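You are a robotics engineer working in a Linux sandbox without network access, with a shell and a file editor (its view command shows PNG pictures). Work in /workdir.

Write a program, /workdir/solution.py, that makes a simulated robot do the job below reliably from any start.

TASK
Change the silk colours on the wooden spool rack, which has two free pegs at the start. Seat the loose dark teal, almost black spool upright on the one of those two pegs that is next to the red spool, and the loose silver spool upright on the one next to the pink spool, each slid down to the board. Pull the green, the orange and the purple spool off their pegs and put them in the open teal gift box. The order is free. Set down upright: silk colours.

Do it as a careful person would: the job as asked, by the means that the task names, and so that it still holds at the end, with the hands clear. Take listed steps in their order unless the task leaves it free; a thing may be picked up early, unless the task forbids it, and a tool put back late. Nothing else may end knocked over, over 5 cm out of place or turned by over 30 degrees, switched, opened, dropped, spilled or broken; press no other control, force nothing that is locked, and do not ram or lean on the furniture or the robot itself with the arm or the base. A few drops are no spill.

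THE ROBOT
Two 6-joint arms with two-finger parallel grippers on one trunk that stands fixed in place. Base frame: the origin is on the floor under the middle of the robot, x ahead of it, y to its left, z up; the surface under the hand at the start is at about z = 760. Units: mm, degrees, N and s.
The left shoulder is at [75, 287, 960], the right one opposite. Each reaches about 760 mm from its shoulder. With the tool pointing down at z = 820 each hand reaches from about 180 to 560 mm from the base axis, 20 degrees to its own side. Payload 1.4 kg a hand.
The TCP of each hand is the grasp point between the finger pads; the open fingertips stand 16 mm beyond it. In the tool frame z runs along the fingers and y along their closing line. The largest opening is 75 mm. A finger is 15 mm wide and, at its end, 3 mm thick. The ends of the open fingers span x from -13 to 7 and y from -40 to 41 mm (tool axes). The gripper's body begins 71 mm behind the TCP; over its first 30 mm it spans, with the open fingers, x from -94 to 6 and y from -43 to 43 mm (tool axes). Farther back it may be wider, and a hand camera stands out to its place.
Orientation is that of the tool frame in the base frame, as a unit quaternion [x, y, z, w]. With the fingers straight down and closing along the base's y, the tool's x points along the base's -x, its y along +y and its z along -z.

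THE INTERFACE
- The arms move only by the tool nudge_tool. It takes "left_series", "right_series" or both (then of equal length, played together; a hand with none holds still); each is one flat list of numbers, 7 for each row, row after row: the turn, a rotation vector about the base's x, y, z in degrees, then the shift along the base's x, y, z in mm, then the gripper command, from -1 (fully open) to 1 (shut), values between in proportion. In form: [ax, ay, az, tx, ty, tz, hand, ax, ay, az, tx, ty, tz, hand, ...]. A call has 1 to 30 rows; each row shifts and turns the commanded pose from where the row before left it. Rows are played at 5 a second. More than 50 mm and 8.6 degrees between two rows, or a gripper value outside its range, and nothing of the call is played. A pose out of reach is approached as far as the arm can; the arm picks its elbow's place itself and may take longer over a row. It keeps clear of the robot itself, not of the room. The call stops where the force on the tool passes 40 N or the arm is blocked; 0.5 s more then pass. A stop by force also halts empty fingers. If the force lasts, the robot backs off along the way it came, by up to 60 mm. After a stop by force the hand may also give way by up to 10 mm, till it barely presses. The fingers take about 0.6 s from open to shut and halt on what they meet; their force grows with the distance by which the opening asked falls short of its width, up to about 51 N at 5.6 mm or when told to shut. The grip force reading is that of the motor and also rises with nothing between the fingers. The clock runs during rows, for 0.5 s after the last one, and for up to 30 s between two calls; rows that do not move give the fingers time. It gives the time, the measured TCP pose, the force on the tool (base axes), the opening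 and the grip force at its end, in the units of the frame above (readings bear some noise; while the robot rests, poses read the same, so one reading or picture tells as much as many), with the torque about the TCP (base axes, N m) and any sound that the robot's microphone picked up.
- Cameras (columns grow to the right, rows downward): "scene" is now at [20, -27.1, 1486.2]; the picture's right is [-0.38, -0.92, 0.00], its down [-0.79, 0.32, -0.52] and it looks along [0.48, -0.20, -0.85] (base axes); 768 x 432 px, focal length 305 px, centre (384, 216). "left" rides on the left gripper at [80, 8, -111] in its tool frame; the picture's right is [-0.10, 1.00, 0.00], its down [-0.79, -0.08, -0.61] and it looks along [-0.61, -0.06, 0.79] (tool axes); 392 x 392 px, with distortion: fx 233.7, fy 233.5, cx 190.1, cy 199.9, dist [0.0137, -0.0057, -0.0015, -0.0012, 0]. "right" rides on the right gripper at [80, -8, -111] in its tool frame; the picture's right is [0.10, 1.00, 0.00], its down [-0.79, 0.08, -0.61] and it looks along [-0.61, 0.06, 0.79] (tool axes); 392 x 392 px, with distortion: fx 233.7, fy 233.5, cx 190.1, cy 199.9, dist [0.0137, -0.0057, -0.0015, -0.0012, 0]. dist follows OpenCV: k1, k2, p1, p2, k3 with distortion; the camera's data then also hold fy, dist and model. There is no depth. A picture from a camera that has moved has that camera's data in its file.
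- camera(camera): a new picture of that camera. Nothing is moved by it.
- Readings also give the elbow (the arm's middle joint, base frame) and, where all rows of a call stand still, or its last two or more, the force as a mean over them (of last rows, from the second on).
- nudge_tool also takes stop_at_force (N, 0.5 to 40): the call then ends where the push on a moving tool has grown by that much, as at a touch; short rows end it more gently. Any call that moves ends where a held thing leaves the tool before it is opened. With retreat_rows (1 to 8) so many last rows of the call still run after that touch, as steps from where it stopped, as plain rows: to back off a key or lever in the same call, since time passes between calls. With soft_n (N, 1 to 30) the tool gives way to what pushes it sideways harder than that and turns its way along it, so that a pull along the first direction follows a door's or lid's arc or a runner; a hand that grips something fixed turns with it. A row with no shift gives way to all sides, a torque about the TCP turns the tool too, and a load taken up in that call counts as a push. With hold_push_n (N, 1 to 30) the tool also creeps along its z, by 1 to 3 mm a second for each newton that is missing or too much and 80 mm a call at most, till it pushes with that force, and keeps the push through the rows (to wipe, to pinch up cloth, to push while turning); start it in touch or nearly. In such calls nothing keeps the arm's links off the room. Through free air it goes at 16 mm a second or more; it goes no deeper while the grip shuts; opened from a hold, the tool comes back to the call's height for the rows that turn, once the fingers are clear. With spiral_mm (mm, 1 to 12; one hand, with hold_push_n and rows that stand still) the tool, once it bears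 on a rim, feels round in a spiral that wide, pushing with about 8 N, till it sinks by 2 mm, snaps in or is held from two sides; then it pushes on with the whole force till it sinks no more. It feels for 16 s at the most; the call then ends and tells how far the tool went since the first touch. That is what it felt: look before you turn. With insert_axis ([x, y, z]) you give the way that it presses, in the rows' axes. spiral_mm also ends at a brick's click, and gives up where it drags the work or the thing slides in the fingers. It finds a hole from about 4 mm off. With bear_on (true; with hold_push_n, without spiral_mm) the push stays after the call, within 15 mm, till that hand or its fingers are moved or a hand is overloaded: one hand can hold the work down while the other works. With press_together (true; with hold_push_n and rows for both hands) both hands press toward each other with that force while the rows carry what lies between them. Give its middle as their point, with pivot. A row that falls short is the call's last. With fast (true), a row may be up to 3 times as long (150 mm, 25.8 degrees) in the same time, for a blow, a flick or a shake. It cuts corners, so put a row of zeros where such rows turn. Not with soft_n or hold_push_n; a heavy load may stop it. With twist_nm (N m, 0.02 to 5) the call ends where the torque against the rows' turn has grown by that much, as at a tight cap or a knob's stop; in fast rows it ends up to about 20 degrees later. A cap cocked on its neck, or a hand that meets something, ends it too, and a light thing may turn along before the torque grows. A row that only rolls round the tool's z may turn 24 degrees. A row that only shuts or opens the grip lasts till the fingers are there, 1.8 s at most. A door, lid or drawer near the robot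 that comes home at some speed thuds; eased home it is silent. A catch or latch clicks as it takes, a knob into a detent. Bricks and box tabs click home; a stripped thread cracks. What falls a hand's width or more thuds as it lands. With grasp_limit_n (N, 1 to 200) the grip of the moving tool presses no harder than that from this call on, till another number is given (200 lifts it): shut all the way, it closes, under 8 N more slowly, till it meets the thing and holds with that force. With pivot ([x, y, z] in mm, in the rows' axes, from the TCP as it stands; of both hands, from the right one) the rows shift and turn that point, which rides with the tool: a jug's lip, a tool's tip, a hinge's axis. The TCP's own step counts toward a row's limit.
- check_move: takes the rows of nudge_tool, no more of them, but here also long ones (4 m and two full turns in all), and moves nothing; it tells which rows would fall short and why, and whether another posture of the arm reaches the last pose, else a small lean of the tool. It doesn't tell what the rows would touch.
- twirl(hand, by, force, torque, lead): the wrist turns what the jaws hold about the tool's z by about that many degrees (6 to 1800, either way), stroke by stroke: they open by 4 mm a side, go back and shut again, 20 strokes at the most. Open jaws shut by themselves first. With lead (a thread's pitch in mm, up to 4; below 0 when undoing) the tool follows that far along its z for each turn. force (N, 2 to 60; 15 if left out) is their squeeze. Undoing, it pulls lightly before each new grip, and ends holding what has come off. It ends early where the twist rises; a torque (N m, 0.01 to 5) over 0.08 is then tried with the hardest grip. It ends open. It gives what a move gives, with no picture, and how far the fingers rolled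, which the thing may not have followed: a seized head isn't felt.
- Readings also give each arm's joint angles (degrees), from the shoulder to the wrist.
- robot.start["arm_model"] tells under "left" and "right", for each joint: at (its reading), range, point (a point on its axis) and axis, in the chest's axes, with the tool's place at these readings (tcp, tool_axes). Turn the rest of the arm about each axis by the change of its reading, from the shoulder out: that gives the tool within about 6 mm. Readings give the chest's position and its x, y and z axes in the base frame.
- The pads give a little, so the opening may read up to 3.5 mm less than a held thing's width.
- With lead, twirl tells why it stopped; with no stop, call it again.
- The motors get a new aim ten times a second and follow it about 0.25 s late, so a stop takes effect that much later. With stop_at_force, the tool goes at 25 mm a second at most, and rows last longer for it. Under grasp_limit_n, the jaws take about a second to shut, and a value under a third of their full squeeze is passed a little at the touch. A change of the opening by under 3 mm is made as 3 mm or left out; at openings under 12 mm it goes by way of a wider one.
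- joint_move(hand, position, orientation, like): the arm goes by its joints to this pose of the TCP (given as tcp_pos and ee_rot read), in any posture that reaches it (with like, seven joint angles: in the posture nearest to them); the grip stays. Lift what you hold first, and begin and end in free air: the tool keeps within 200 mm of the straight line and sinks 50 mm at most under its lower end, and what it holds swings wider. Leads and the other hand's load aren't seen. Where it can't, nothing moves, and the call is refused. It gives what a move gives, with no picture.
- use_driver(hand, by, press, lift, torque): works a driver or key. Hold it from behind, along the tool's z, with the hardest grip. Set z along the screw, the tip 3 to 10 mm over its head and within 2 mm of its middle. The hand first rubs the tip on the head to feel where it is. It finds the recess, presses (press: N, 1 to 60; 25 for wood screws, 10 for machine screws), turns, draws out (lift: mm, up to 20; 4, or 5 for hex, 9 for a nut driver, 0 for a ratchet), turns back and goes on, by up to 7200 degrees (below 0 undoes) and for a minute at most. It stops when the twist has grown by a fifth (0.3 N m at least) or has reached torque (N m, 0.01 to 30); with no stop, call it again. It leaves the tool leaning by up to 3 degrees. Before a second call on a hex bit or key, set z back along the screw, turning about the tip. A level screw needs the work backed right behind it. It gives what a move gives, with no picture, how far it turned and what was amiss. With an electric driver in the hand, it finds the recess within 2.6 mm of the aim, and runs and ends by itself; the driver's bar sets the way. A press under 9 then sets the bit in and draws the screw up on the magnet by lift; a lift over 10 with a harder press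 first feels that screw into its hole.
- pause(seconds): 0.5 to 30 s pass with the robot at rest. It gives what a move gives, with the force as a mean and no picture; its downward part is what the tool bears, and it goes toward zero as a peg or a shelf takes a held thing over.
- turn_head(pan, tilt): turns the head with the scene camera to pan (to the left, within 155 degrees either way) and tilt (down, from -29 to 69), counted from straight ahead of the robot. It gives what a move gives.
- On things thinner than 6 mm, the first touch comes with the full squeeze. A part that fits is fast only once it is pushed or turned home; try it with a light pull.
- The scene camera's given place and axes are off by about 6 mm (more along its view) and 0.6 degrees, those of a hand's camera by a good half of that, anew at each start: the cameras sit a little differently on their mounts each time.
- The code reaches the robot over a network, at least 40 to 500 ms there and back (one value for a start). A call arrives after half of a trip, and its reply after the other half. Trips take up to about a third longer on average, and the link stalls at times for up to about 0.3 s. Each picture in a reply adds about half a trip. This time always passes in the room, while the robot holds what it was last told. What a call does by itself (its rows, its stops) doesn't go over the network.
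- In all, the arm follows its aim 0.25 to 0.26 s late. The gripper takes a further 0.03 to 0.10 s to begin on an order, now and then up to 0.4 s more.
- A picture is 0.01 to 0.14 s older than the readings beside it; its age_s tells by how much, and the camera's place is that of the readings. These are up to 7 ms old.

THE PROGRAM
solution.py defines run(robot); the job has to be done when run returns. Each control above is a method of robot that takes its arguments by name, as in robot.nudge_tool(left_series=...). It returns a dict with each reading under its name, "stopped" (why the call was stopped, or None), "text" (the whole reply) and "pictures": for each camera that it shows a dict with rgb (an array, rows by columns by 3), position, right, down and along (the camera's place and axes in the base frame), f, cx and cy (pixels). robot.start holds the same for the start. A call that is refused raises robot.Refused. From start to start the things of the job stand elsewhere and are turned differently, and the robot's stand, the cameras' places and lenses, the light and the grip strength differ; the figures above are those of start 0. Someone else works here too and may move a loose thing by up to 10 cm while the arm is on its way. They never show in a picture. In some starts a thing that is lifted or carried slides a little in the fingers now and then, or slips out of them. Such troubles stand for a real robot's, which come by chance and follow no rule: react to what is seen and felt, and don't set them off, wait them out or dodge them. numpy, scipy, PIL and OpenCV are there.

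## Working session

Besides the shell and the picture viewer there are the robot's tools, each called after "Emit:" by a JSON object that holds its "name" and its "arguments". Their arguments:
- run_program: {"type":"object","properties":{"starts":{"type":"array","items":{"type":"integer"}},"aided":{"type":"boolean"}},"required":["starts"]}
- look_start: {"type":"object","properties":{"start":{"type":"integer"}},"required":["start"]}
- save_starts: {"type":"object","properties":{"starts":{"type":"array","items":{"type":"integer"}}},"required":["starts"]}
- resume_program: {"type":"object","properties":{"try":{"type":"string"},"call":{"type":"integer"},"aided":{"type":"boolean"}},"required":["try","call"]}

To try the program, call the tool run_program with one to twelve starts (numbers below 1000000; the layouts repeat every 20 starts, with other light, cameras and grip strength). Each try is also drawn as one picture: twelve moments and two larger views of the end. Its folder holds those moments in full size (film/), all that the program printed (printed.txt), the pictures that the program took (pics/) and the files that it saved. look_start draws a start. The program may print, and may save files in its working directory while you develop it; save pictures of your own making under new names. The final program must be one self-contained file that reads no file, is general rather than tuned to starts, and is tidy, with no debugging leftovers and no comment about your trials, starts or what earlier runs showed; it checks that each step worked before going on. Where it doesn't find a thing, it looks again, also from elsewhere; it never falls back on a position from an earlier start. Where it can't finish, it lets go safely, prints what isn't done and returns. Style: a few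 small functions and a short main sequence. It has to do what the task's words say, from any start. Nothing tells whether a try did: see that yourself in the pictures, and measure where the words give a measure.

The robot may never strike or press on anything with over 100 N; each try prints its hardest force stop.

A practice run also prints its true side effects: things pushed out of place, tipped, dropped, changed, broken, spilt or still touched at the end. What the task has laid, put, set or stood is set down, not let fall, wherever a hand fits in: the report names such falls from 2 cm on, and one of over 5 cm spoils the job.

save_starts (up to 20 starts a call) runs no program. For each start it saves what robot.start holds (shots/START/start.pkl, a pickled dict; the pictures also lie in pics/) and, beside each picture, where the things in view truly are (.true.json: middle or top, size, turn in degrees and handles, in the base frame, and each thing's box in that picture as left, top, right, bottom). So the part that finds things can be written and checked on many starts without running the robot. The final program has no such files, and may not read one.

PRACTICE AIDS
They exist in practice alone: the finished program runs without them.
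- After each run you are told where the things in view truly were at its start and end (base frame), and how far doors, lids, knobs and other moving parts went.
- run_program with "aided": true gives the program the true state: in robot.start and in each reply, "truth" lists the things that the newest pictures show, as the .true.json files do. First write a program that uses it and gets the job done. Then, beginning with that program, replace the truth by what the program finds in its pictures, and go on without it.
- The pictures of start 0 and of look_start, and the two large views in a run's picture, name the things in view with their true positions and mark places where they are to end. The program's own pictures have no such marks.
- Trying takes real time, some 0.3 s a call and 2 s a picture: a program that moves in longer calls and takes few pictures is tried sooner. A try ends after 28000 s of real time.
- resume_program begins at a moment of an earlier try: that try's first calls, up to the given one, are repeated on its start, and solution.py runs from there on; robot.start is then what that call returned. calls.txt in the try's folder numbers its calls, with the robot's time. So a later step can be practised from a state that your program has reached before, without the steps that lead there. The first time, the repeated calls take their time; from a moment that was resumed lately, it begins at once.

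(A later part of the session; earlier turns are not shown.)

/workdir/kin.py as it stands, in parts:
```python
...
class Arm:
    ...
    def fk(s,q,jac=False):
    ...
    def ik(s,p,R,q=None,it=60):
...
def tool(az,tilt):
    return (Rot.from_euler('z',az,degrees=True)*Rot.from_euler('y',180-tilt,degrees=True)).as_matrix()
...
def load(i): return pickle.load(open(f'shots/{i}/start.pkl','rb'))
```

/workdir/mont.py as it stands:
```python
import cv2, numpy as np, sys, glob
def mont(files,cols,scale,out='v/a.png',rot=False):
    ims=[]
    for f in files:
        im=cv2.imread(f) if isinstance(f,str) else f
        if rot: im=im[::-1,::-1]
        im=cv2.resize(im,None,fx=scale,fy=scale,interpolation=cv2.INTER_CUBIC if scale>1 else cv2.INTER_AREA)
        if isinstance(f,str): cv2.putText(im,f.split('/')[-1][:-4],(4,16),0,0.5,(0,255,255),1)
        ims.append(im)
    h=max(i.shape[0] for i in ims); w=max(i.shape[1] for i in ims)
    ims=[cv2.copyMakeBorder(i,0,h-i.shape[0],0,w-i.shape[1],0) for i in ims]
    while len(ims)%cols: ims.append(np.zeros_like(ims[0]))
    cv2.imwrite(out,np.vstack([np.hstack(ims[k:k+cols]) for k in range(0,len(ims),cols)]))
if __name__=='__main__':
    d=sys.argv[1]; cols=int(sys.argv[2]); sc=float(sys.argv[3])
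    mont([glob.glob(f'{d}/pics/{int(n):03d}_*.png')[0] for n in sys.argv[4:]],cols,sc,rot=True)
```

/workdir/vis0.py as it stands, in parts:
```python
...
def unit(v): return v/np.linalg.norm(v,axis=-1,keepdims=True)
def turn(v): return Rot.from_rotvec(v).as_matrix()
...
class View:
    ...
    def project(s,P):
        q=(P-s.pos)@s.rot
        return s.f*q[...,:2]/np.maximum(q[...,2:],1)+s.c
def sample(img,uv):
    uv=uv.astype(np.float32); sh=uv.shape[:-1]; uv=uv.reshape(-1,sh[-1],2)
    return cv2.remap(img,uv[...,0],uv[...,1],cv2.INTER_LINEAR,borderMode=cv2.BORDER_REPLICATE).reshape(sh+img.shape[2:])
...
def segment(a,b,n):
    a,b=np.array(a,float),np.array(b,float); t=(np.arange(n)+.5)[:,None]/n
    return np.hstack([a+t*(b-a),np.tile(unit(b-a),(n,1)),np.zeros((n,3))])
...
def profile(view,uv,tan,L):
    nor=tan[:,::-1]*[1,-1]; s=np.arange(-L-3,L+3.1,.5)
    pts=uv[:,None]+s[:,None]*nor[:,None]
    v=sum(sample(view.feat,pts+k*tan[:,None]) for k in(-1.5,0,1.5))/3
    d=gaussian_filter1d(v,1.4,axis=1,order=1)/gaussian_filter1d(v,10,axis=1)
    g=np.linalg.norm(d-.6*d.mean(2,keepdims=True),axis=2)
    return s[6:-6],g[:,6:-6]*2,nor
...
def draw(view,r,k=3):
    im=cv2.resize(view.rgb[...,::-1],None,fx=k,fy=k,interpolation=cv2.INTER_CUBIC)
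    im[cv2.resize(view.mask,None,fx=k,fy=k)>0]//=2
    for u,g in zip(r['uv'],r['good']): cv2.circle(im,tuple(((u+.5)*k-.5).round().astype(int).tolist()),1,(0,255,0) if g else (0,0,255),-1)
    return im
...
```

```bash
cd /workdir; cat > t2.py <<'E'
from kin import *
np.set_printoptions(precision=2,suppress=True,linewidth=200)
for run in ['004_start3']:
    st,LOG=pickle.load(open(f'runs/{run}/log.pkl','rb'))
    arms={h:Arm(st,h) for h in('left','right')}; prev={h:arms[h].q0 for h in arms}
    for L in LOG:
        if 'cmd' not in L: continue
        h=L['h']; r=L['r']; a=arms[h]; q=np.radians(np.array(r[h+'_joint angles'])[J])
        qc,e=a.ik(*L['cmd'],q); _,_,Jm,_=a.fk(q,True)
        tau=Jm.T@np.r_[np.array(r[h+'_contact_force'])/1000,r[h+'_wrist_torque']]
        print(h[0],'dq',np.degrees(q-prev[h]).round(0),'lag',np.degrees(qc-q),'tau',tau)
        prev[h]=q
E
python3 t2.py; python3 - <<'E'
import pickle,cv2,numpy as np
from mont import mont
from vis0 import View
st,LOG=pickle.load(open('/workdir/runs/003_start3/log.pkl','rb'))
ims=[]
for L in LOG:
    if L['tag']=='fingers' and 'pic' in L:
        print(L['h'],L['r'][L['h']+'_opening'])
        im=View(L['pic']).rgb[130:,:,::-1]; ims.append((255*(im/255.)**.6).astype(np.uint8))
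mont([ims[0],ims[3],ims[4],ims[7]],2,2)
E
```

```text
r dq [-88.  -8.  14.  -6.   1. -42.] lag [ 0.12  0.31  0.02 -0.53 -0.3   0.13] tau [ 0.24  0.21  0.96  0.61 -0.14  0.08]
l dq [-14.  -1.   6.  -5.  -1.  30.] lag [-0.06 -0.22  0.14 -0.32 -0.01  0.63] tau [ 0.11 -0.31 -0.91 -0.45 -0.   -0.03]
l dq [ 62.  -1.   3. -32.   0.   3.] lag [-0.21  0.45 -0.7  -0.25 -0.01 -0.69] tau [-0.42  0.31  1.19  0.91  0.13 -0.01]
l dq [ 17.  31. -12. -27.  -4.  -6.] lag [ 0.08  0.51 -0.31 -0.44 -0.37 -0.33] tau [-0.28  0.44  1.54  1.15  0.08  0.04]
l dq [  1.   4. -14.  16.  -4.  -8.] lag [ 0.18  0.48 -0.13  0.16 -0.37 -0.21] tau [-0.05  0.6   1.75  1.39  0.04  0.09]
l dq [  1.  -0.   9. -24.   2.   8.] lag [ 0.1  -0.44  0.67 -0.47  0.32  0.53] tau [-0.58 -0.31 -0.93 -0.65  0.16 -0.06]
l dq [  5.   5. -15.  18.   0.  -1.] lag [ 0.03  0.84 -0.97  0.54  0.13 -0.21] tau [-0.25  0.45  1.68  1.42  0.04  0.05]
l dq [  1.  -3.  13. -19.  17.  17.] lag [ 0.17 -1.07  0.63 -0.76  0.26  0.47] tau [-0.13 -0.41 -1.34 -0.92 -0.01 -0.03]
l dq [ -2.   5. -15.  22.  -3.   2.] lag [-0.41  0.29  0.15 -0.3  -0.44  0.28] tau [ 0.16  0.91  1.83  1.43  0.   -0.07]
l dq [  3.  -7.  15. -19.  -6. -10.] lag [-0.03 -1.1   0.84 -1.12 -0.51 -0.19] tau [-0.08  0.25 -1.02 -0.9   0.02  0.03]
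l dq [ -5.   7. -11.   1. -15. -13.] lag [-0.3   0.57 -0.19  0.08 -0.13 -0.3 ] tau [ 0.7   0.58  1.54  1.13 -0.25  0.12]
l dq [-1. -2. -5. 26. 17. 19.] lag [-0.48 -0.65  0.2   0.11  0.13  0.58] tau [ 0.26  0.66  0.73  0.4  -0.12  0.  ]
l dq [ 3.  1. -5.  3. -0.  0.] lag [-0.09  0.71 -0.12  0.29 -0.01 -0.23] tau [-0.03  0.65  1.65  1.47 -0.01 -0.01]
l dq [ -6.  -6.  25. -27. -12. -17.] lag [-0.38 -1.13  0.42 -0.45 -0.32 -0.22] tau [-0.32  0.27 -0.98 -0.87  0.13  0.02]
l dq [ 4. -5. -7. 23.  6.  7.] lag [-0.1  -0.74 -0.74  0.51  0.13  0.38] tau [-0.27  1.29  0.88  0.18  0.09 -0.08]
l dq [-22. -29.  22.   5.   1.   2.] lag [-0.21 -0.35 -0.1   0.54 -0.31 -0.09] tau [-0.01 -0.11 -1.22 -1.06  0.03  0.02]
l dq [-62.  -1.  -2.  33.  -1.  -2.] lag [-0.16  0.47 -0.25  0.07  0.29 -0.37] tau [ 0.24  0.23  0.9   0.52 -0.21  0.09]
r dq [ 62.  -1.   4. -33.  -0.   2.] lag [ 0.31  0.82 -1.15 -0.17  0.41 -0.17] tau [-0.15  0.3   1.2   0.94  0.06  0.04]
r dq [  2.  28. -21.  11.  -1. -10.] lag [ 0.12  0.55 -0.75  0.45 -0.32 -0.1 ] tau [-0.28  0.55  1.46  1.12  0.12  0.06]
r dq [ 3.  1. -1. -0. -1. -4.] lag [ 0.08  0.6  -0.7  -0.05 -0.52 -0.25] tau [-0.26  0.15  0.94  0.85  0.09  0.05]
r dq [  4.   6. -13.  13.   2.  10.] lag [ 0.13  0.64 -0.37 -0.01  0.22  0.09] tau [-0.37 -0.03  0.62  0.7   0.1  -0.06]
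r dq [ 3. -6. 11. -9. -1. -8.] lag [ 0.11 -0.56  0.13 -0.43 -0.52 -0.11] tau [-0.17 -0.57 -1.43 -1.08  0.11 -0.02]
r dq [ -8.  13. -21.   9.   0.   1.] lag [-0.06  1.03 -0.93  0.28  0.1   0.43] tau [-0.3   0.81  1.72  1.49  0.14  0.  ]
r dq [ 9. -3. 17. -9.  2. 15.] lag [-0.05  0.2  -1.21  0.42  0.21  0.44] tau [-0.44 -0.31 -1.29 -1.14  0.15 -0.06]
r dq [-11.   7. -17.   8.   1.   1.] lag [-0.06  1.03 -1.09  0.54 -0.    0.53] tau [ 0.23  0.57  1.59  1.52 -0.11 -0.01]
r dq [  1.  -6.   8.  -1.  -1. -12.] lag [ 0.3  -0.6  -0.27  0.5  -0.23 -0.32] tau [-0.29 -0.66 -1.54 -1.3   0.14 -0.02]
r dq [  2.  -4.   3. -10.  -2.  -3.] lag [ 0.16 -1.    0.48 -0.76 -0.41 -0.33] tau [-0.15  0.12 -0.41 -0.52  0.1  -0.04]
r dq [  3.  -5.  18. -13.   4.  16.] lag [ 0.08 -0.52  0.14 -0.41  0.44  0.29] tau [-0.59 -0.51 -1.56 -1.18  0.18 -0.08]
r dq [ -5.  -1.   1.   5.  -2. -12.] lag [-0.28 -0.33 -0.46  0.2  -0.54 -0.47] tau [ 0.31  0.08 -0.8  -0.84 -0.13  0.07]
r dq [ 4.  0. -3.  4.  1.  6.] lag [-0.09  0.28 -1.11  0.66  0.03  0.26] tau [-0.11  0.69  1.01  0.54  0.02 -0.01]
r dq [ -7. -28.  17.  -9.   1.  -0.] lag [-0.49 -0.28 -0.16  0.04 -0.49 -0.27] tau [ 0.26 -0.12 -1.07 -0.88 -0.09  0.07]
r dq [-63.  -1.  -2.  32.  -1.  -2.] lag [ 0.02  0.41 -0.08  0.07  0.2  -0.17] tau [ 0.17  0.44  1.05  0.45 -0.11  0.04]
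left 0.0
left 23.9
left 45.1
left 75.0
right 0.0
right 23.9
right 45.1
right 75.0
```

View /workdir/v/a.png

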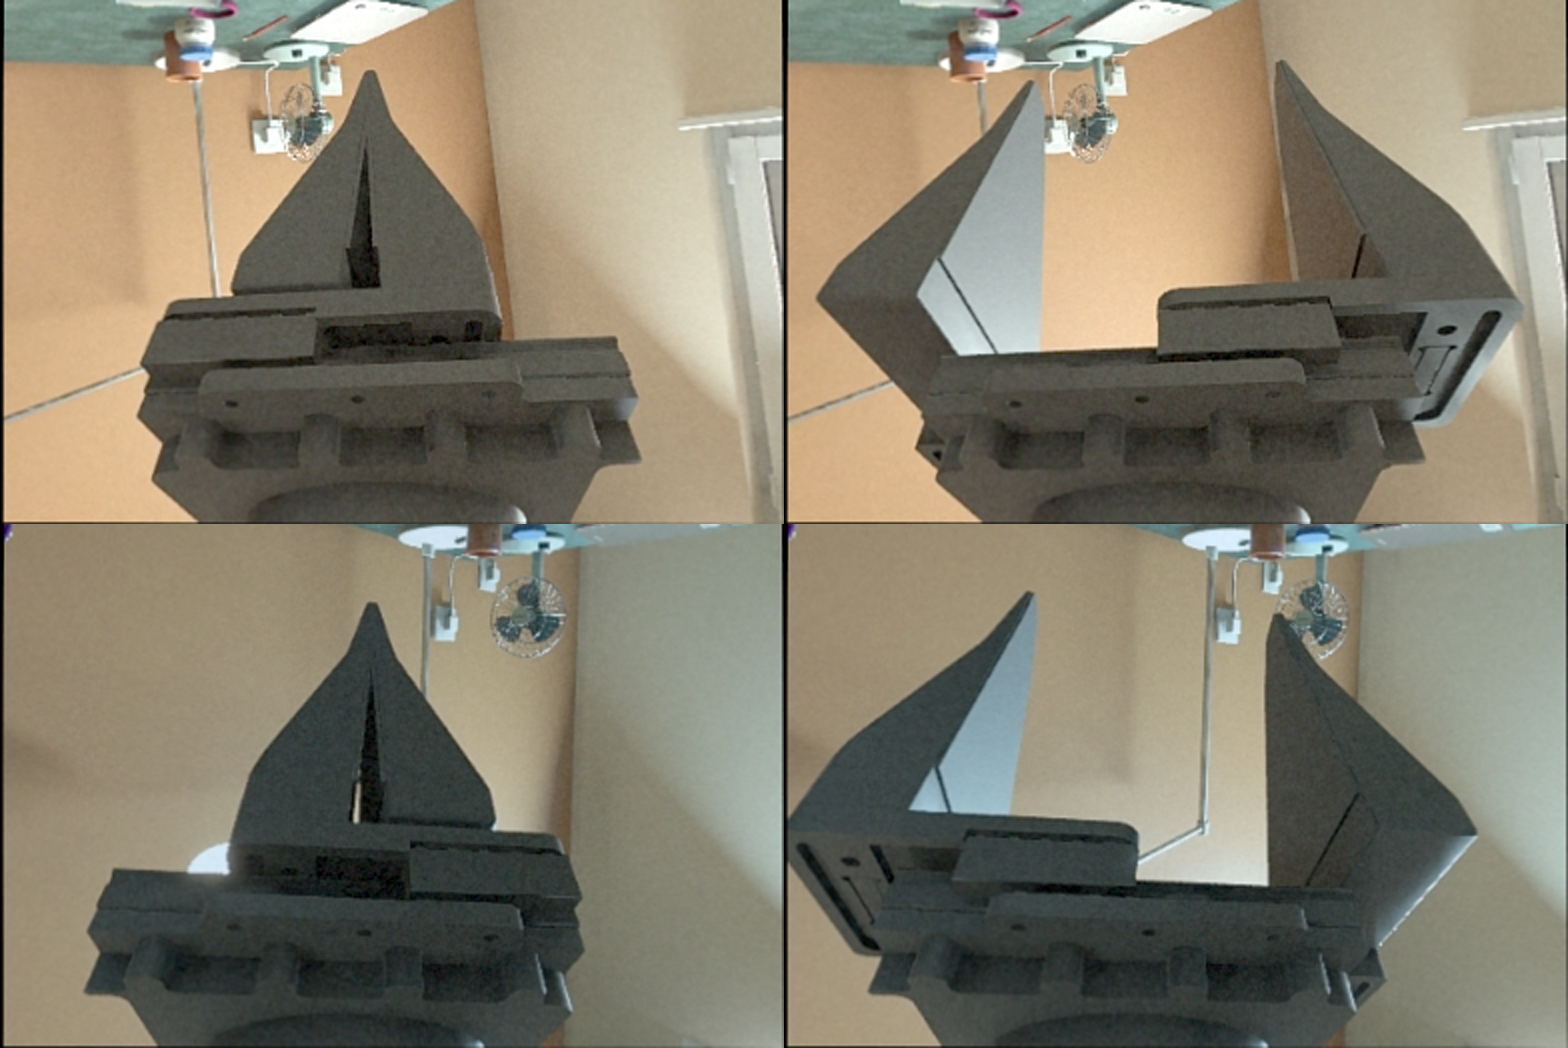

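```bash
cd /workdir; cat > t4.py <<'E'
import pickle,cv2,numpy as np
from vis0 import *
from mont import mont
np.set_printoptions(precision=1,suppress=True,linewidth=200)
for run,h in[('003_start3','right'),('003_start7','right')]:
    st,LOG=pickle.load(open(f'/workdir/runs/{run}/log.pkl','rb'))
    TH=np.radians(np.arange(28,66,.25)); V=np.arange(-1,1,.001); edges=[]; ops=[]; ims=[]
    for L in LOG:
        if L['tag']=='fingers' and 'pic' in L and L['h']==h:
            v=View(L['pic']); Rt=Rot.from_quat(L['r'][h+'_ee_rot']).as_matrix(); tcp=np.array(L['r'][h+'_tcp_pos'])
            C=(v.pos-tcp)@Rt; ops.append(L['r'][h+'_opening'])
            d=np.stack(np.broadcast_arrays(-np.sin(TH)[:,None],V[None],np.cos(TH)[:,None]),-1)
            im=sample(v.rgb.astype(np.float32),v.project(v.pos+100*d@Rt.T)).mean(2); ims.append(im)
    print(run,C,ops)
    for k in range(0,len(TH),4):
        rows=[]
        for im in (ims[0],ims[3],ims[2]):
            x=gaussian_filter1d(im[k],3); lo=np.percentile(x,1); bg=np.median(x[x>lo+20]) if (x>lo+20).any() else 255
            m=x<(lo+bg)/2+3; i=np.where(m[1:]!=m[:-1])[0]; rows.append(V[i])
        if len(rows[0])>=2 and len(rows[1])>=4:
            out=[]
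            for a,b,sg in((rows[0][0],rows[1][0],-1),(rows[0][-1],rows[1][-1],1)):
                rg=37.5/abs(b-a); out+=[C+rg*np.array([-np.sin(TH[k]),a,np.cos(TH[k])])]
            b=rows[1]; rg=75/(b[-2]-b[1]) 
            print(round(np.degrees(TH[k]),1),'outer',out[0],out[1],'inner',C+rg*np.array([-np.sin(TH[k]),(b[1]+b[-2])/2,np.cos(TH[k])]),len(rows[0]),len(b))
    break
E
python3 t4.py
```

```text
003_start3 [  81.    -7.6 -112.4] [0.0, 23.9, 45.1, 75.0]
28.0 outer [-inf -inf  inf] [-17524.1  35354.9  32998.1] inner [-737.8  615.9 1427.6] 4 4
29.0 outer [-inf -inf  inf] [-inf  inf  inf] inner [-1939.   1475.7  3531.8] 4 4
30.0 outer [-18669.  -27007.6  32363.5] [-inf  inf  inf] inner [-1212.1   984.2  2127.3] 4 6
31.0 outer [-inf -inf  inf] [-19232.9  35804.9  32031.3] inner [ 23.5   1.7 -16.6] 8 8
32.0 outer [-inf -inf  inf] [-inf  inf  inf] inner [ 23.5   1.1 -20.4] 12 10
33.0 outer [-inf -inf  inf] [-inf  inf  inf] inner [ 22.4  -0.2 -22.1] 8 8
34.0 outer [-inf -inf  inf] [-inf  inf  inf] inner [ 16.7  -3.7 -17.1] 4 6
35.0 outer [-21428.1 -26932.6  30605.8] [-inf  inf  inf] inner [ 17.6  -3.8 -21.8] 4 6
36.0 outer [-inf -inf  inf] [-inf  inf  inf] inner [ 18.7  -3.9 -26.6] 4 6
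37.0 outer [-inf -inf  inf] [-inf  inf  inf] inner [ 20.5  -3.9 -32. ] 4 6
38.0 outer [-23006.3 -26820.1  29438. ] [-inf  inf  inf] inner [ 22.4  -4.  -37.4] 6 6
39.0 outer [-inf -inf  inf] [-inf  inf  inf] inner [ 26.1  -2.9 -44.6] 6 8
40.0 outer [-inf -inf  inf] [-inf  inf  inf] inner [ 26.3  -3.7 -47.2] 6 6
41.0 outer [-inf -inf  inf] [-inf  inf  inf] inner [ 27.2  -4.1 -50.5] 6 6
42.0 outer [-inf -inf  inf] [-25011.4  36592.4  27755.5] inner [ 28.4  -4.2 -54. ] 6 6
43.0 outer [-inf -inf  inf] [-25493.9  36592.4  27313.3] inner [ 29.5  -4.3 -57.2] 6 6
44.0 outer [-inf -inf  inf] [-25968.6  36592.4  26862.8] inner [ 30.6  -4.4 -60.2] 6 6
45.0 outer [-26435.5 -26295.1  26404.1] [-inf  inf  inf] inner [ 31.6  -4.4 -63. ] 6 6
46.0 outer [-26894.2 -26182.6  25937.2] [-inf  inf  inf] inner [ 32.5  -4.5 -65.6] 6 6
47.0 outer [-inf -inf  inf] [-inf  inf  inf] inner [ 33.4  -4.5 -68. ] 6 6
48.0 outer [-inf -inf  inf] [-27786.9  36479.9  24979.9] inner [ 34.2  -4.5 -70.3] 6 6
49.0 outer [-inf -inf  inf] [-28220.6  36404.9  24489.8] inner [ 34.9  -4.5 -72.3] 6 6
50.0 outer [-14282.3 -12813.9  11939.8] [-9494.5 12129.9  7922.4] inner [ 35.5  -4.4 -74.2] 6 6
51.0 outer [-14490.4 -12738.9  11687.3] [ 21.   29.7 -63.8] inner [ 35.9  -4.3 -75.9] 5 6
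52.0 outer [-29469.4 -25282.6  22974.9] [ 19.9  29.8 -64.6] inner [ 36.1  -4.2 -77.3] 5 8
53.0 outer [-29867.8 -25132.6  22455.6] [ 19.2  29.4 -65.8] inner [ 36.1  -4.2 -78.6] 7 8
54.0 outer [-15088.  -12495.1  10908.5] [ 17.8  29.7 -66.5] inner [ 36.2  -4.2 -79.8] 7 8
55.0 outer [-15278.1 -12401.4  10642.1] [ 16.6  29.9 -67.4] inner [ 36.2  -4.2 -81. ] 7 8
56.0 outer [-31007.9 -24607.6  20857.3] [ 15.3  30.2 -68.1] inner [ 34.6  -5.3 -81.2] 7 8
59.0 outer [-32062.7 -24007.6  19201.5] [-482.9  302.9  226.4] inner [ -9.4  -2.9 -58.1] 3 13
60.0 outer [-inf -inf  inf] [-3527.4  1971.5  1970.9] inner [-10.6  -4.  -59.6] 3 5
61.0 outer [-inf -inf  inf] [-10851.7   5992.4   5947.7] inner [ 16.7 -15.1 -76.8] 3 13
62.0 outer [-10955.8  -7782.6   5755.9] [-555.7  342.1  226.1] inner [ 21.9 -10.3 -81. ] 3 11
63.0 outer [-16625.3 -11557.6   8399.9] [-1437.7   824.2   661.4] inner [-29.4 -41.8 -56.2] 5 9
64.0 outer [-16771.3 -11426.4   8107. ] [ -1.8  76.  -72.1] inner [-462.6 -308.8  152.7] 4 9
65.0 outer [-33905.5 -22695.1  15735.7] [ 33.   17.1 -90. ] inner [-188.7 -129.9   13.3] 5 5/workdir/t4.py:23: RuntimeWarning: divide by zero encountered in scalar divide
  rg=37.5/abs(b-a); out+=[C+rg*np.array([-np.sin(TH[k]),a,np.cos(TH[k])])]
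```

```bash
cd /workdir; sed -i 's/v=View(L\[.pic.\]); Rt/v=View(L["pic"]); v.rgb[:,:4]=v.rgb[:,4:5]; v.rgb[:,-4:]=v.rgb[:,-5:-4]; Rt/; s/np.arange(28,66,.25)/np.arange(31,57,.25)/' t4.py; python3 t4.py 2>/dev/null
```

```text
003_start3 [  81.    -7.6 -112.4] [0.0, 23.9, 45.1, 75.0]
31.0 outer [ 8.7 -5.8  7.9] [-4747.4  4473.6  7923.5] inner [ 25.9   5.2 -20.6] 14 8
32.0 outer [ 8.5 -6.7  3.6] [-9854.9  8954.9 15788.5] inner [ 24.9   4.8 -22.6] 14 8
33.0 outer [ 8.9 -7.4 -1.3] [-4003.8  3622.4  6177.6] inner [ 23.8   4.2 -24.4] 8 8
34.0 outer [ 8.7 -8.  -5.2] [-3413.9  3023.6  5069. ] inner [ 23.    3.7 -26.4] 4 6
35.0 outer [ 8.4 -8.9 -8.7] [-10673.5   9086.1  15246.7] inner [ 22.1   3.2 -28.3] 4 6
36.0 outer [  8.8  -9.5 -13. ] [-5429.4  4558.   7472.1] inner [ 21.5   2.7 -30.6] 4 6
37.0 outer [  8.7 -10.5 -16.5] [-7441.6  6104.9  9870.5] inner [ 20.7   2.2 -32.4] 4 6
38.0 outer [  9.1 -11.8 -20.4] [-23006.3  18367.4  29438. ] inner [ 19.9   1.7 -34.2] 4 6
39.0 outer [  9.1 -13.1 -23.6] [-11718.7   9217.4  14459. ] inner [ 19.1   1.1 -36. ] 4 6
40.0 outer [  9.1 -14.5 -26.7] [-24023.5  18442.4  28614.2] inner [ -2.1  -8.9 -13.4] 4 4
41.0 outer [  9.3 -15.6 -29.9] [-2652.5  2050.7  3032.2] inner [ -2.5  -9.3 -16.3] 4 4
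42.0 outer [  9.6 -16.7 -33.1] [-784.2  631.2  848.5] inner [ -2.9  -9.6 -19.2] 4 4
43.0 outer [  9.6 -17.8 -35.8] [-420.4  354.1  425.3] inner [ -3.2 -10.  -22.1] 4 4
44.0 outer [  9.5 -19.  -38.3] [-291.1  256.5  272.9] inner [ -3.5 -10.3 -24.9] 4 4
45.0 outer [  9.6 -20.  -41. ] [-201.1  188.3  169.6] inner [ -3.8 -10.7 -27.6] 4 4
46.0 outer [  9.5 -21.  -43.4] [-149.5  149.1  110.2] inner [ -4.2 -11.  -30.1] 4 4
47.0 outer [  9.6 -21.9 -45.8] [-120.6  127.5   75.6] inner [ -4.5 -11.3 -32.7] 4 4
48.0 outer [  9.6 -22.8 -48.1] [-94.2 107.5  45.4] inner [ -4.7 -11.7 -35.2] 4 4
49.0 outer [  9.4 -23.8 -50.2] [-76.2  93.8  24.2] inner [ -5.1 -12.  -37.6] 4 4
50.0 outer [ 30.7 -19.4 -70.2] [-61.9  83.    7.5] inner [ 21.2 -22.5 -62.2] 4 6
51.0 outer [ 44.3 -16.5 -82.7] [-50.2  74.1  -6.1] inner [ 35.2 -27.9 -75.3] 4 8
52.0 outer [ 38.9 -18.  -79.5] [-44.2  69.3 -14.6] inner [ 14.9 -20.6 -60.8] 4 5
53.0 outer [ 14.3 -23.9 -62.2] [-38.3  64.1 -22.5] inner [ 14.9 -20.9 -62.6] 6 7
54.0 outer [ 24.  -21.6 -71. ] [-34.3  60.5 -28.6] inner [ 14.4 -21.1 -64.1] 6 7
55.0 outer [ 41.2 -17.4 -84.6] [-31.9  58.3 -33.4] inner [ 14.2 -21.2 -65.6] 6 7
56.0 outer [  8.6 -25.5 -63.6] [-46.4  65.7 -26.5] inner [ -5.7 -14.4 -54. ] 6 8
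```

```bash
cd /workdir; cat > t5.py <<'E'
import pickle,cv2,numpy as np
from vis0 import *
from kin import load
from mont import mont
np.set_printoptions(precision=2,suppress=True,linewidth=200)
cams=[]
def prep(pic,r,h):
    v=View(pic); Rt=Rot.from_quat(r[h+'_ee_rot']).as_matrix(); tcp=np.array(r[h+'_tcp_pos'])
    v.pos=(v.pos-tcp)@Rt; v.rot=Rt.T@v.rot; v.op=r[h+'_opening']; return v
for i in range(20):
    s=load(i)
    for h in('left','right'):
        vs=[prep(s['pictures'][h],s,h)]
        if i in(3,7):
            st,LOG=pickle.load(open(f'runs/003_start{i}/log.pkl','rb'))
            vs+=[prep(L['pic'],L['r'],h) for L in LOG if L['tag']=='fingers' and 'pic' in L and L['h']==h]
        for v in vs[1:]: v.pos,v.rot=vs[0].pos,vs[0].rot
        cams.append((i,h,vs))
print('given mounts sd',np.std([c[2][0].pos for c in cams[::2]],0),np.mean([c[2][0].pos for c in cams[::2]],0),np.mean([c[2][0].pos for c in cams[1::2]],0))
ZO=np.array([14,0,-16,-48.]); ZI=np.array([8,-2,-16.])
M0=np.array([7,7,7,7, 2.5,4,7.5,20, -13,-20,-30, 7,16]); M=M0.copy()
def pts(M,op):
    out=[]
    for sg in(-1,1):
        o=np.c_[M[:4],sg*(op/2+M[4:8]),ZO]; i=np.c_[M[8:11],sg*op/2+0*ZI,ZI]
        for a,b,n in[(o[0],o[1],5),(o[1],o[2],6),(o[2],o[3],12)]: out.append(segment(a,b,n)[:,:6])
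        if op>40:
            for a,b,n in[(i[0],i[1],5),(i[1],i[2],6)]: out.append(segment(a,b,n)[:,:6])
        out.append(segment([M[11],sg*op/2,M[12]],[M[11],sg*(op/2+2),M[12]],2)[:,:6])
    return np.vstack(out)
def proj(v,x,P):
    q=(P-v.pos-x[:3])@turn(x[3:])@v.rot; return v.f*q[:,:2]/q[:,2:]+v.c
X=np.zeros((len(cams),6)); sig=np.array([2.5,2.5,2.5,.005,.005,.005])
rng=np.random.default_rng(0)
def score(v,Xs,P,T):
    uv=proj(v,np.zeros(6),P); tan=unit(proj(v,np.zeros(6),P+.1*T)-uv); s,g,nor=profile(v,uv,tan,20)
    q=(P[None]-v.pos-Xs[:,None])@v.rot; off=((v.f*q[...,:2]/q[...,2:]+v.c-uv)*nor).sum(-1)
    k=np.clip(np.round((off-s[0])*2).astype(int),0,len(s)-1)
    return np.minimum(gaussian_filter1d(g,2,axis=1),.1)[np.arange(len(P)),k].mean(1)
for it,w in enumerate([5,4,3,3,2,2,2,1.5,1.5,1.5,1.5,1.5]):
    if it in(0,4):
        for j,(i,h,vs) in enumerate(cams):
            Xs=rng.normal(0,3,(3000,3)); sc=sum(score(v,Xs,*np.split(pts(M,v.op),2,1)) for v in vs); X[j]=np.r_[Xs[sc.argmax()],0,0,0]
    n=len(M)+X.size; H=np.zeros((n,n)); b=np.zeros(n); good=[]
    for j,(i,h,vs) in enumerate(cams):
        for v in vs:
            e=pts(M,v.op); uv=proj(v,X[j],e[:,:3]); tan=unit(proj(v,X[j],e[:,:3]+.1*e[:,3:])-uv); s,g,nor=profile(v,uv,tan,np.ceil(2*w))
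            peak=np.zeros_like(g); peak[:,1:-1]=g[:,1:-1]*(g[:,1:-1]>=g[:,2:])*(g[:,1:-1]>g[:,:-2])
            sc=peak*np.exp(-.5*(s/w)**2); k=np.clip(sc.argmax(1),1,len(s)-2); ii=np.arange(len(k)); a,bb,c=g[ii,k-1],g[ii,k],g[ii,k+1]
            off=s[k]+np.clip(.25*(a-c)/(a-2*bb+c-1e-9),-.25,.25); wt=np.clip(sc[ii,k]/.08,0,1)**2/(1+(off/(.5*w))**2)/.6**2
            Jm=np.zeros((len(uv),n))
            for m in range(len(M)): Jm[:,m]=((proj(v,X[j],pts(M+.01*np.eye(len(M))[m],v.op)[:,:3])-uv)*nor).sum(1)/.01
            for m in range(6): Jm[:,len(M)+6*j+m]=((proj(v,X[j]+1e-4*np.eye(6)[m],e[:,:3])-uv)*nor).sum(1)/1e-4
            H+=Jm.T@(Jm*wt[:,None]); b+=Jm.T@(wt*off); good.append((np.abs(off)<.7).mean()); v.res=dict(uv=uv,good=np.abs(off)<.7)
    S=np.r_[np.full(len(M),4.),np.tile(sig,len(cams))]; cur=np.r_[M-M0,X.ravel()]
    d=np.linalg.solve(H+np.diag(S**-2),b-cur/S**2); M=M+d[:len(M)]; X+=d[len(M):].reshape(-1,6)
print(M,np.mean(good),np.min(good)); print(X[::2].mean(0),X[1::2].mean(0),X.std(0)*[1,1,1,57,57,57]); print(X[[6,7,14,15,0,1]]*[1,1,1,57,57,57])
sd=np.sqrt(np.diag(np.linalg.inv(H[len(M):,len(M):]+np.diag(S[len(M):]**-2)))).reshape(-1,6); print(sd[[0,6]])
mont([draw(v,v.res,3)[420:900] for v in (cams[7][2][4],cams[6][2][2],cams[20][2][0])],1,1)
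E
python3 t5.py
```

```text
given mounts sd [0.28 0.29 0.18] [  80.43    7.9  -110.74] [  80.27   -7.69 -111.38]
[  7.69   6.99   7.92   8.02   1.02   4.3    6.42  19.72  -9.92 -18.69 -27.18   6.29  13.05] 0.8928174603174605 0.14
[ 0.11  0.51 -2.42 -0.    0.   -0.  ] [-0.28  0.7  -0.27  0.   -0.   -0.  ] [2.76 2.3  3.19 0.21 0.21 0.17]
[[-2.95  2.42 -3.71 -0.01 -0.08 -0.43]
 [-2.46  3.05 -2.66 -0.22  0.19 -0.11]
 [-0.26 -0.06 -4.78 -0.09  0.07 -0.57]
 [-1.74  0.86  4.1   0.23 -0.4  -0.15]
 [ 1.42 -1.75 -4.37 -0.28 -0.42  0.2 ]
 [ 1.11 -2.63 -5.21 -0.04 -0.43  0.09]]
[[0.33 0.65 0.42 0.   0.   0.  ]
 [0.17 0.22 0.21 0.   0.   0.  ]]
```

View /workdir/v/a.png

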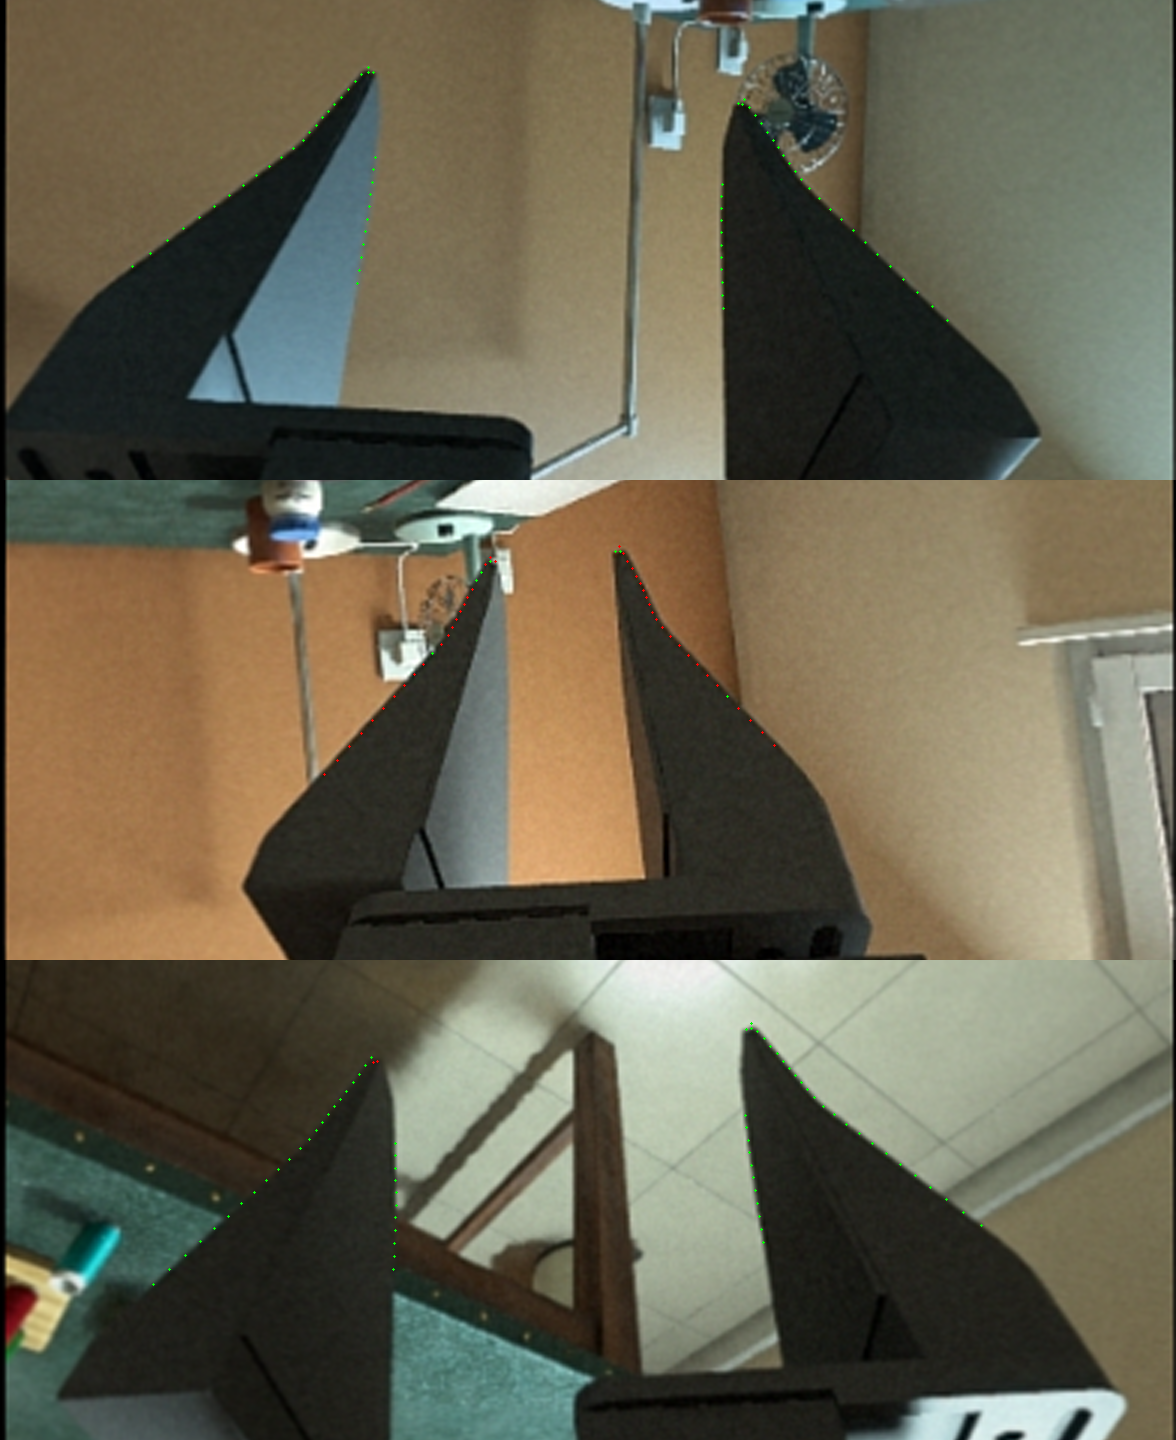

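```bash
cd /workdir; sed -i "s/and L\['h'\]==h\]/and L['h']==h and L['r'][h+'_opening']>5]/; s/^mont.*//; s/ZO=np.array(\[14,0,-16,-48.\])/ZO=np.array([14,6,-15,-47.])/" t5.py; python3 t5.py
```

```text
given mounts sd [0.28 0.29 0.18] [  80.43    7.9  -110.74] [  80.27   -7.69 -111.38]
[  6.09   6.08   6.59   6.35   2.28   3.89   7.29  21.01  -9.22 -18.13 -26.75   5.15  14.29] 0.9478632478632479 0.8611111111111112
[ 0.15  0.83 -3.03 -0.   -0.   -0.  ] [-0.23  0.48 -0.94 -0.   -0.   -0.  ] [2.79 2.38 3.19 0.19 0.21 0.16]
[[-2.87  3.13 -4.51  0.19 -0.09 -0.31]
 [-2.24  2.73 -3.44 -0.33  0.14 -0.15]
 [-0.05  0.48 -5.5   0.06  0.02 -0.47]
 [-1.58  0.45  3.45  0.09 -0.43 -0.2 ]
 [ 1.54 -1.49 -4.94 -0.18 -0.48  0.22]
 [ 1.11 -2.88 -5.78 -0.14 -0.44  0.11]]
[[0.34 0.68 0.41 0.   0.   0.  ]
 [0.18 0.28 0.22 0.   0.   0.  ]]
```

```bash
cd /workdir; cat > t6.py <<'E'
import numpy as np, time
from kin import tool
def fingers(w):
    z=np.arange(16,-72,-4.); T=np.interp(-z,[-16,-8,13,45,71],[2.5,4,7.5,21,25]); B=np.interp(-z,[-16,-10,0,14,71],[-4,-9,-18,-27,-60])
    P=[np.c_[6.5+f*(B-6.5),s*(w/2+k*T),z] for f in(0,.25,.5,.75,1) for k in(0,1) for s in(-1,1)]
    return np.vstack(P)
def tube(P,r,top): 
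    a=np.hypot(P[...,0],P[...,1])-r; b=P[...,2]-top
    return np.where((a>0)&(b>0),np.hypot(a,b),np.maximum(a,b))
def plan(t,rel,azs,g=12,lift=0,far=99):
    ax=np.arange(-30,31,5.); pos=np.stack(np.meshgrid(ax,ax,indexing='ij'),-1).reshape(-1,2); n=len(pos); r=13.5
    W=[];G=[]
    off=np.stack(np.meshgrid(np.arange(-60,61,5.),np.arange(-60,61,5.),indexing='ij'),-1)
    idx=((pos[:,None]-pos[None])/5+12).round().astype(int)
    for a in azs:
        P=(fingers(35)-[0,0,6])@tool(rel+a,t).T+[0,0,57-g+lift]
        Q=pos[:,None]+P[None,:,:2]; d=47-np.abs(Q).max(2); h=P[:,2]-70
        w=np.where(h>0,np.hypot(np.maximum(d,0),h),np.maximum(d,h)).min(1)
        W.append(np.where(pos@[np.cos(np.radians(rel)),np.sin(np.radians(rel))]>far,-9,np.minimum(w,47-np.abs(pos).max(1)-r)))
        gg=np.minimum(tube(P[None,None]-np.dstack([off,0*off[...,:1]])[:,:,None],r,54).min(2),np.hypot(off[...,0],off[...,1])-2*r)
        G.append(gg[idx[...,0],idx[...,1]])
    W=np.array(W,np.float32);G=np.array(G,np.float32); A=np.minimum(G,W[:,None,:])
    S=np.minimum(A[:,:,None,:],A[:,None,:,:]).max(0); S=np.minimum(S,np.minimum(A.max(0),W.max(0)[:,None])[:,:,None])
    k=np.unravel_index(S.argmax(),S.shape); return S.max(),pos[list(k)].tolist()
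for azs in([0],[-12,0,12]):
  for t in(15,25,35,40,45,50,55):
    print(azs,t,[round(float(plan(t,rel,azs)[0]),1) for rel in(0,15,30,45)],plan(t,0,azs)[1],plan(t,45,azs)[1])
for t in(45,50,55): print('lift8',t,[round(float(plan(t,rel,[0],lift=8)[0]),1) for rel in(0,15,30,45)])
for t in(35,45): print('far15',t,[round(float(plan(t,rel,[0],far=15)[0]),1) for rel in(0,15,30,45)])
E
time python3 t6.py
```

```text
[0] 15 [3.3, 0.6, 0.4, -0.8] [[-30.0, -15.0], [-5.0, 15.0], [20.0, -15.0]] [[-15.0, -15.0], [-10.0, 15.0], [15.0, -10.0]]
[0] 25 [1.5, -0.2, -0.6, -0.7] [[-25.0, -15.0], [30.0, -15.0], [5.0, 15.0]] [[-15.0, -15.0], [-10.0, 15.0], [15.0, -10.0]]
[0] 35 [1.4, -0.1, -0.9, -0.9] [[30.0, -10.0], [5.0, 5.0], [-20.0, -10.0]] [[-5.0, 20.0], [20.0, -5.0], [-10.0, -10.0]]
[0] 40 [-0.1, -0.3, -1.9, -1.2] [[-20.0, -15.0], [30.0, -15.0], [10.0, 15.0]] [[0.0, 25.0], [25.0, 0.0], [-5.0, -5.0]]
[0] 45 [-1.0, -2.4, -2.2, -2.7] [[-15.0, -5.0], [30.0, 15.0], [10.0, -15.0]] [[-5.0, 15.0], [25.0, 25.0], [25.0, -5.0]]
[0] 50 [-2.7, -2.1, -3.2, -4.4] [[-10.0, -15.0], [30.0, -15.0], [15.0, 15.0]] [[0.0, 0.0], [5.0, 30.0], [30.0, 5.0]]
[0] 55 [-3.9, -3.9, -3.9, -4.6] [[-10.0, -15.0], [30.0, 15.0], [15.0, -15.0]] [[0.0, 0.0], [5.0, 30.0], [30.0, 5.0]]
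[-12, 0, 12] 15 [3.5, 2.8, 1.0, 1.5] [[-30.0, -10.0], [-5.0, 15.0], [15.0, -15.0]] [[-15.0, -15.0], [-15.0, 15.0], [15.0, -15.0]]
[-12, 0, 12] 25 [2.2, 1.9, 0.2, 0.9] [[-25.0, -15.0], [0.0, 5.0], [25.0, -15.0]] [[-10.0, -10.0], [-10.0, 20.0], [20.0, -10.0]]
[-12, 0, 12] 35 [1.4, 0.7, -0.5, -0.3] [[30.0, -10.0], [5.0, 5.0], [-20.0, -10.0]] [[-5.0, 25.0], [-5.0, -5.0], [25.0, 0.0]]
[-12, 0, 12] 40 [0.8, 0.9, -0.1, -0.1] [[-15.0, -10.0], [10.0, 20.0], [30.0, -20.0]] [[-5.0, 25.0], [-5.0, -5.0], [25.0, 0.0]]
[-12, 0, 12] 45 [0.2, 0.2, -0.9, -2.0] [[-10.0, -10.0], [20.0, -20.0], [20.0, 20.0]] [[25.0, 25.0], [0.0, 25.0], [0.0, 0.0]]
[-12, 0, 12] 50 [-0.4, -1.1, -2.2, -2.4] [[-5.0, -10.0], [20.0, -20.0], [25.0, 20.0]] [[25.0, 25.0], [0.0, 25.0], [0.0, 0.0]]
[-12, 0, 12] 55 [-1.0, -1.6, -3.9, -3.9] [[0.0, -5.0], [30.0, -20.0], [30.0, 20.0]] [[0.0, 0.0], [5.0, 30.0], [30.0, 5.0]]
lift8 45 [1.2, 0.1, -0.4, -0.1]
lift8 50 [0.5, -0.1, -1.1, -0.1]
lift8 55 [-0.5, -1.1, -1.0, -2.5]
far15 35 [-0.9, -2.1, -0.9, -0.9]
far15 45 [-2.8, -2.7, -3.4, -2.7]
real	0m8.408s
user	0m6.861s
sys	0m1.578s
```

```bash
cd /workdir; cat > t7.py <<'E'
from kin import *
from scipy.optimize import least_squares
np.set_printoptions(precision=2,suppress=True,linewidth=200)
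out=pickle.load(open('poses.pkl','rb')); st=load(3)
MX={'left':[-2.87,3.13,-2.5],'right':[-2.24,2.73,-1.44]}
for h in('left','right'):
    a=Arm(st,h); D=[o for o in out if o['h']==h]
    def res(x):
        R_=[]
        for o in D:
            q=np.radians(np.array(o['r'][h+'_joint angles'])[J]); p,R,Jm,_=a.fk(q,True); q=q+np.linalg.pinv(Jm[:3])@(o['r'][h+'_tcp_pos']-p); p,R=a.fk(q)
            mp=(o['p0']-p)@R+MX[h]; mR=R.T@o['R0']
            p1,R1=a.fk(q+x[:6]/57.3); Rt=o['R']@mR.T; pt=o['p']-Rt@mp
            R_.append(np.r_[pt-p1-x[6:9],3*Rot.from_matrix(Rt@R1.T).as_rotvec(degrees=True)])
        return np.r_[np.ravel(R_),x[:6]/2,x[6:]/3]
    s=least_squares(res,np.zeros(9)); r=res(s.x)[:-9].reshape(-1,6)/[1,1,1,3,3,3]
    print(h,s.x,'rms',r.std(0),'max',np.abs(r).max(0))
E
python3 t7.py
cat > core_arm.py <<'E'
import cv2
import numpy as np
from scipy.ndimage import gaussian_filter1d
from scipy.spatial.transform import Rotation

UP = np.array([0.0, 0.0, 1.0])
JOINTS = [0, 1, 3, 4, 5, 6]
FRICTION = np.radians([0.2, 0.8, 0.6, 0.45, 0.3, 0.3])


class Trouble(Exception):
    """A step did not work as it should."""


def unit(v):
    return v / np.linalg.norm(v, axis=-1, keepdims=True)


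def turn(vector):
    return Rotation.from_rotvec(vector).as_matrix()


def turn_between(a, b):
    return Rotation.from_matrix(b @ a.T).as_rotvec()


def leaning(heading, tilt):
    return turn([0, 0, heading]) @ turn([0, np.pi - tilt, 0])


class Arm:
    def __init__(self, robot, side):
        self.robot, self.side = robot, side
        start, model = robot.start, robot.start["arm_model"][side]
        chest, origin = np.array(start["chest axes"]), np.array(start["chest position"])
        self.home = np.radians(model["at"])[JOINTS]
        self.limits = np.radians(model["range"])[JOINTS]
        self.points = np.array(model["point"])[JOINTS] @ chest + origin
        self.axes = unit(np.array(model["axis"])[JOINTS] @ chest)
        self.tcp = np.array(model["tcp"]) @ chest + origin
        self.tool = Rotation.from_matrix((np.array(model["tool_axes"]) @ chest).T).as_matrix()
        self.error = np.zeros(9)
        self.read(start)
        self.command, self.grip = self.joints, -1.0

    def forward(self, joints):
        rot, shift, axes, points = np.eye(3), np.zeros(3), [], []
        for axis, point, step in zip(self.axes, self.points, turn(self.axes * (joints - self.home)[:, None])):
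            axes.append(rot @ axis)
            points.append(rot @ point + shift)
            shift, rot = shift + rot @ (point - step @ point), rot @ step
        pos = rot @ self.tcp + shift
        return pos, rot @ self.tool, np.vstack([np.cross(axes, pos - points).T, np.transpose(axes)])

    def inverse(self, pos, rot, joints):
        weight = np.array([1, 1, 1, 200, 200, 200])
        for _ in range(40):
            p, r, jac = self.forward(joints + self.error[3:])
            miss, jac = weight * np.r_[pos - self.error[:3] - p, turn_between(r, rot)], weight[:, None] * jac
            if np.linalg.norm(miss) < 0.05:
                break
            step = np.linalg.solve(jac.T @ jac + 30 * np.eye(6), jac.T @ miss)
            joints = np.clip(joints + step * min(1, 0.4 / np.abs(step).max()), *self.limits.T)
            joints[2] = max(joints[2], np.radians(24))
        return joints, np.linalg.norm(miss)

    def read(self, reply):
        joints = np.radians(reply[self.side + "_joint angles"])[JOINTS]
        pos, _, jac = self.forward(joints)
        self.joints = joints + np.linalg.pinv(jac[:3]) @ (reply[self.side + "_tcp_pos"] - pos)
        self.opening = reply[self.side + "_opening"]; self.reply = reply

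    def pose(self):
        pos, rot, _ = self.forward(self.joints + self.error[3:])
        return pos + self.error[:3], rot

    def move(self, pos, rot, speed=20, K=6):
        p0, r0 = self.pose()
        twist = turn_between(r0, rot)
        length = max(np.linalg.norm(pos - p0), 280 * np.linalg.norm(twist)) / speed
        count = int(np.ceil(length * 1.3 + 0.5)); t = np.arange(1, count + 1) / count
        joints, lag, commands = self.joints, self.command - self.joints, []
        for share in t - 0.1 * np.sin(2 * np.pi * t):
            aim, miss = self.inverse(p0 + share * (pos - p0), turn(share * twist) @ r0, joints)
            if miss > 3: raise Trouble("out of reach")
            wanted = np.clip(lag + K * (aim - joints), -FRICTION, FRICTION)
            lag = np.where(aim > joints, np.maximum(lag, wanted), np.minimum(lag, wanted))
            joints = aim
            commands.append(aim + lag)
        self.play(commands + commands[-1:])

    def play(self, commands):
        poses = [self.forward(q)[:2] for q in [self.command] + commands]
        rows = [np.r_[np.degrees(turn_between(a[1], b[1])), b[0] - a[0], self.grip] for a, b in zip(poses, poses[1:])]
        for k in range(0, len(rows), 30):
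            reply = self.robot.nudge_tool(**{self.side + "_series": np.ravel(rows[k:k + 30]).tolist()})
            self.read(reply)
        self.command = commands[-1]
E
cat core_arm.py - > solution.py <<'E'

import pickle
def run(robot):
    out=open('out.txt','w'); np.set_printoptions(precision=1,suppress=True,linewidth=200)
    L,R=Arm(robot,'left'),Arm(robot,'right'); d=np.radians
    R.move(np.array([200,-430,1000.]),leaning(d(-45),0)); L.move(np.array([200,430,1000.]),leaning(d(45),0))
    robot.turn_head(pan=0,tilt=56)
    r=robot.camera(camera='scene'); pickle.dump((robot.start,r),open('scene.pkl','wb'))
    if int(robot.start['right_tcp_pos'][0]*10)%4: return
    rng=np.random.default_rng(0)
    for a,p,rot in[(L,[600,-30,900],leaning(d(-31),d(45))),(R,[450,-100,900],leaning(d(27),d(10)))]:
        p=np.array(p,float)
        for K in(0,6):
            for k in range(3):
                t=p+rng.uniform(-15,15,3); e=[]
                for j in range(4): a.move(t,rot,K=K); e.append(a.pose()[0]-t)
                print(a.side,K,'go',*e,file=out); e=[]
                for j in range(1,5): a.move(t-UP*10*j,rot,K=K,speed=5); e.append(a.pose()[0]-t+UP*10*j)
                print(a.side,K,'dn',*e,file=out); a.move(t,rot,K=K,speed=5); print('      up',a.pose()[0]-t,np.degrees(turn_between(a.pose()[1],rot)),file=out,flush=True)
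        a.move(np.array([200,430*(1 if a is L else -1),1000.]),leaning(d(45)*(1 if a is L else -1),0))
E
python3 -c "
from kin import *
print([i for i in range(20) if int(load(i)['right_tcp_pos'][0]*10)%4==0])"
```

```text
left [-0.01  0.33 -0.5   0.51 -0.67 -4.11  0.68  1.58 -0.61] rms [0.84 1.09 0.63 0.15 0.15 0.19] max [1.78 2.14 1.   0.31 0.35 0.31]
right [-0.22 -0.9   0.79 -2.26 -1.03  2.41 -7.65 -2.9   1.14] rms [0.58 1.2  1.04 0.13 0.1  0.13] max [1.06 2.25 1.72 0.39 0.23 0.22]
[4, 13, 14, 15, 17, 18]
```

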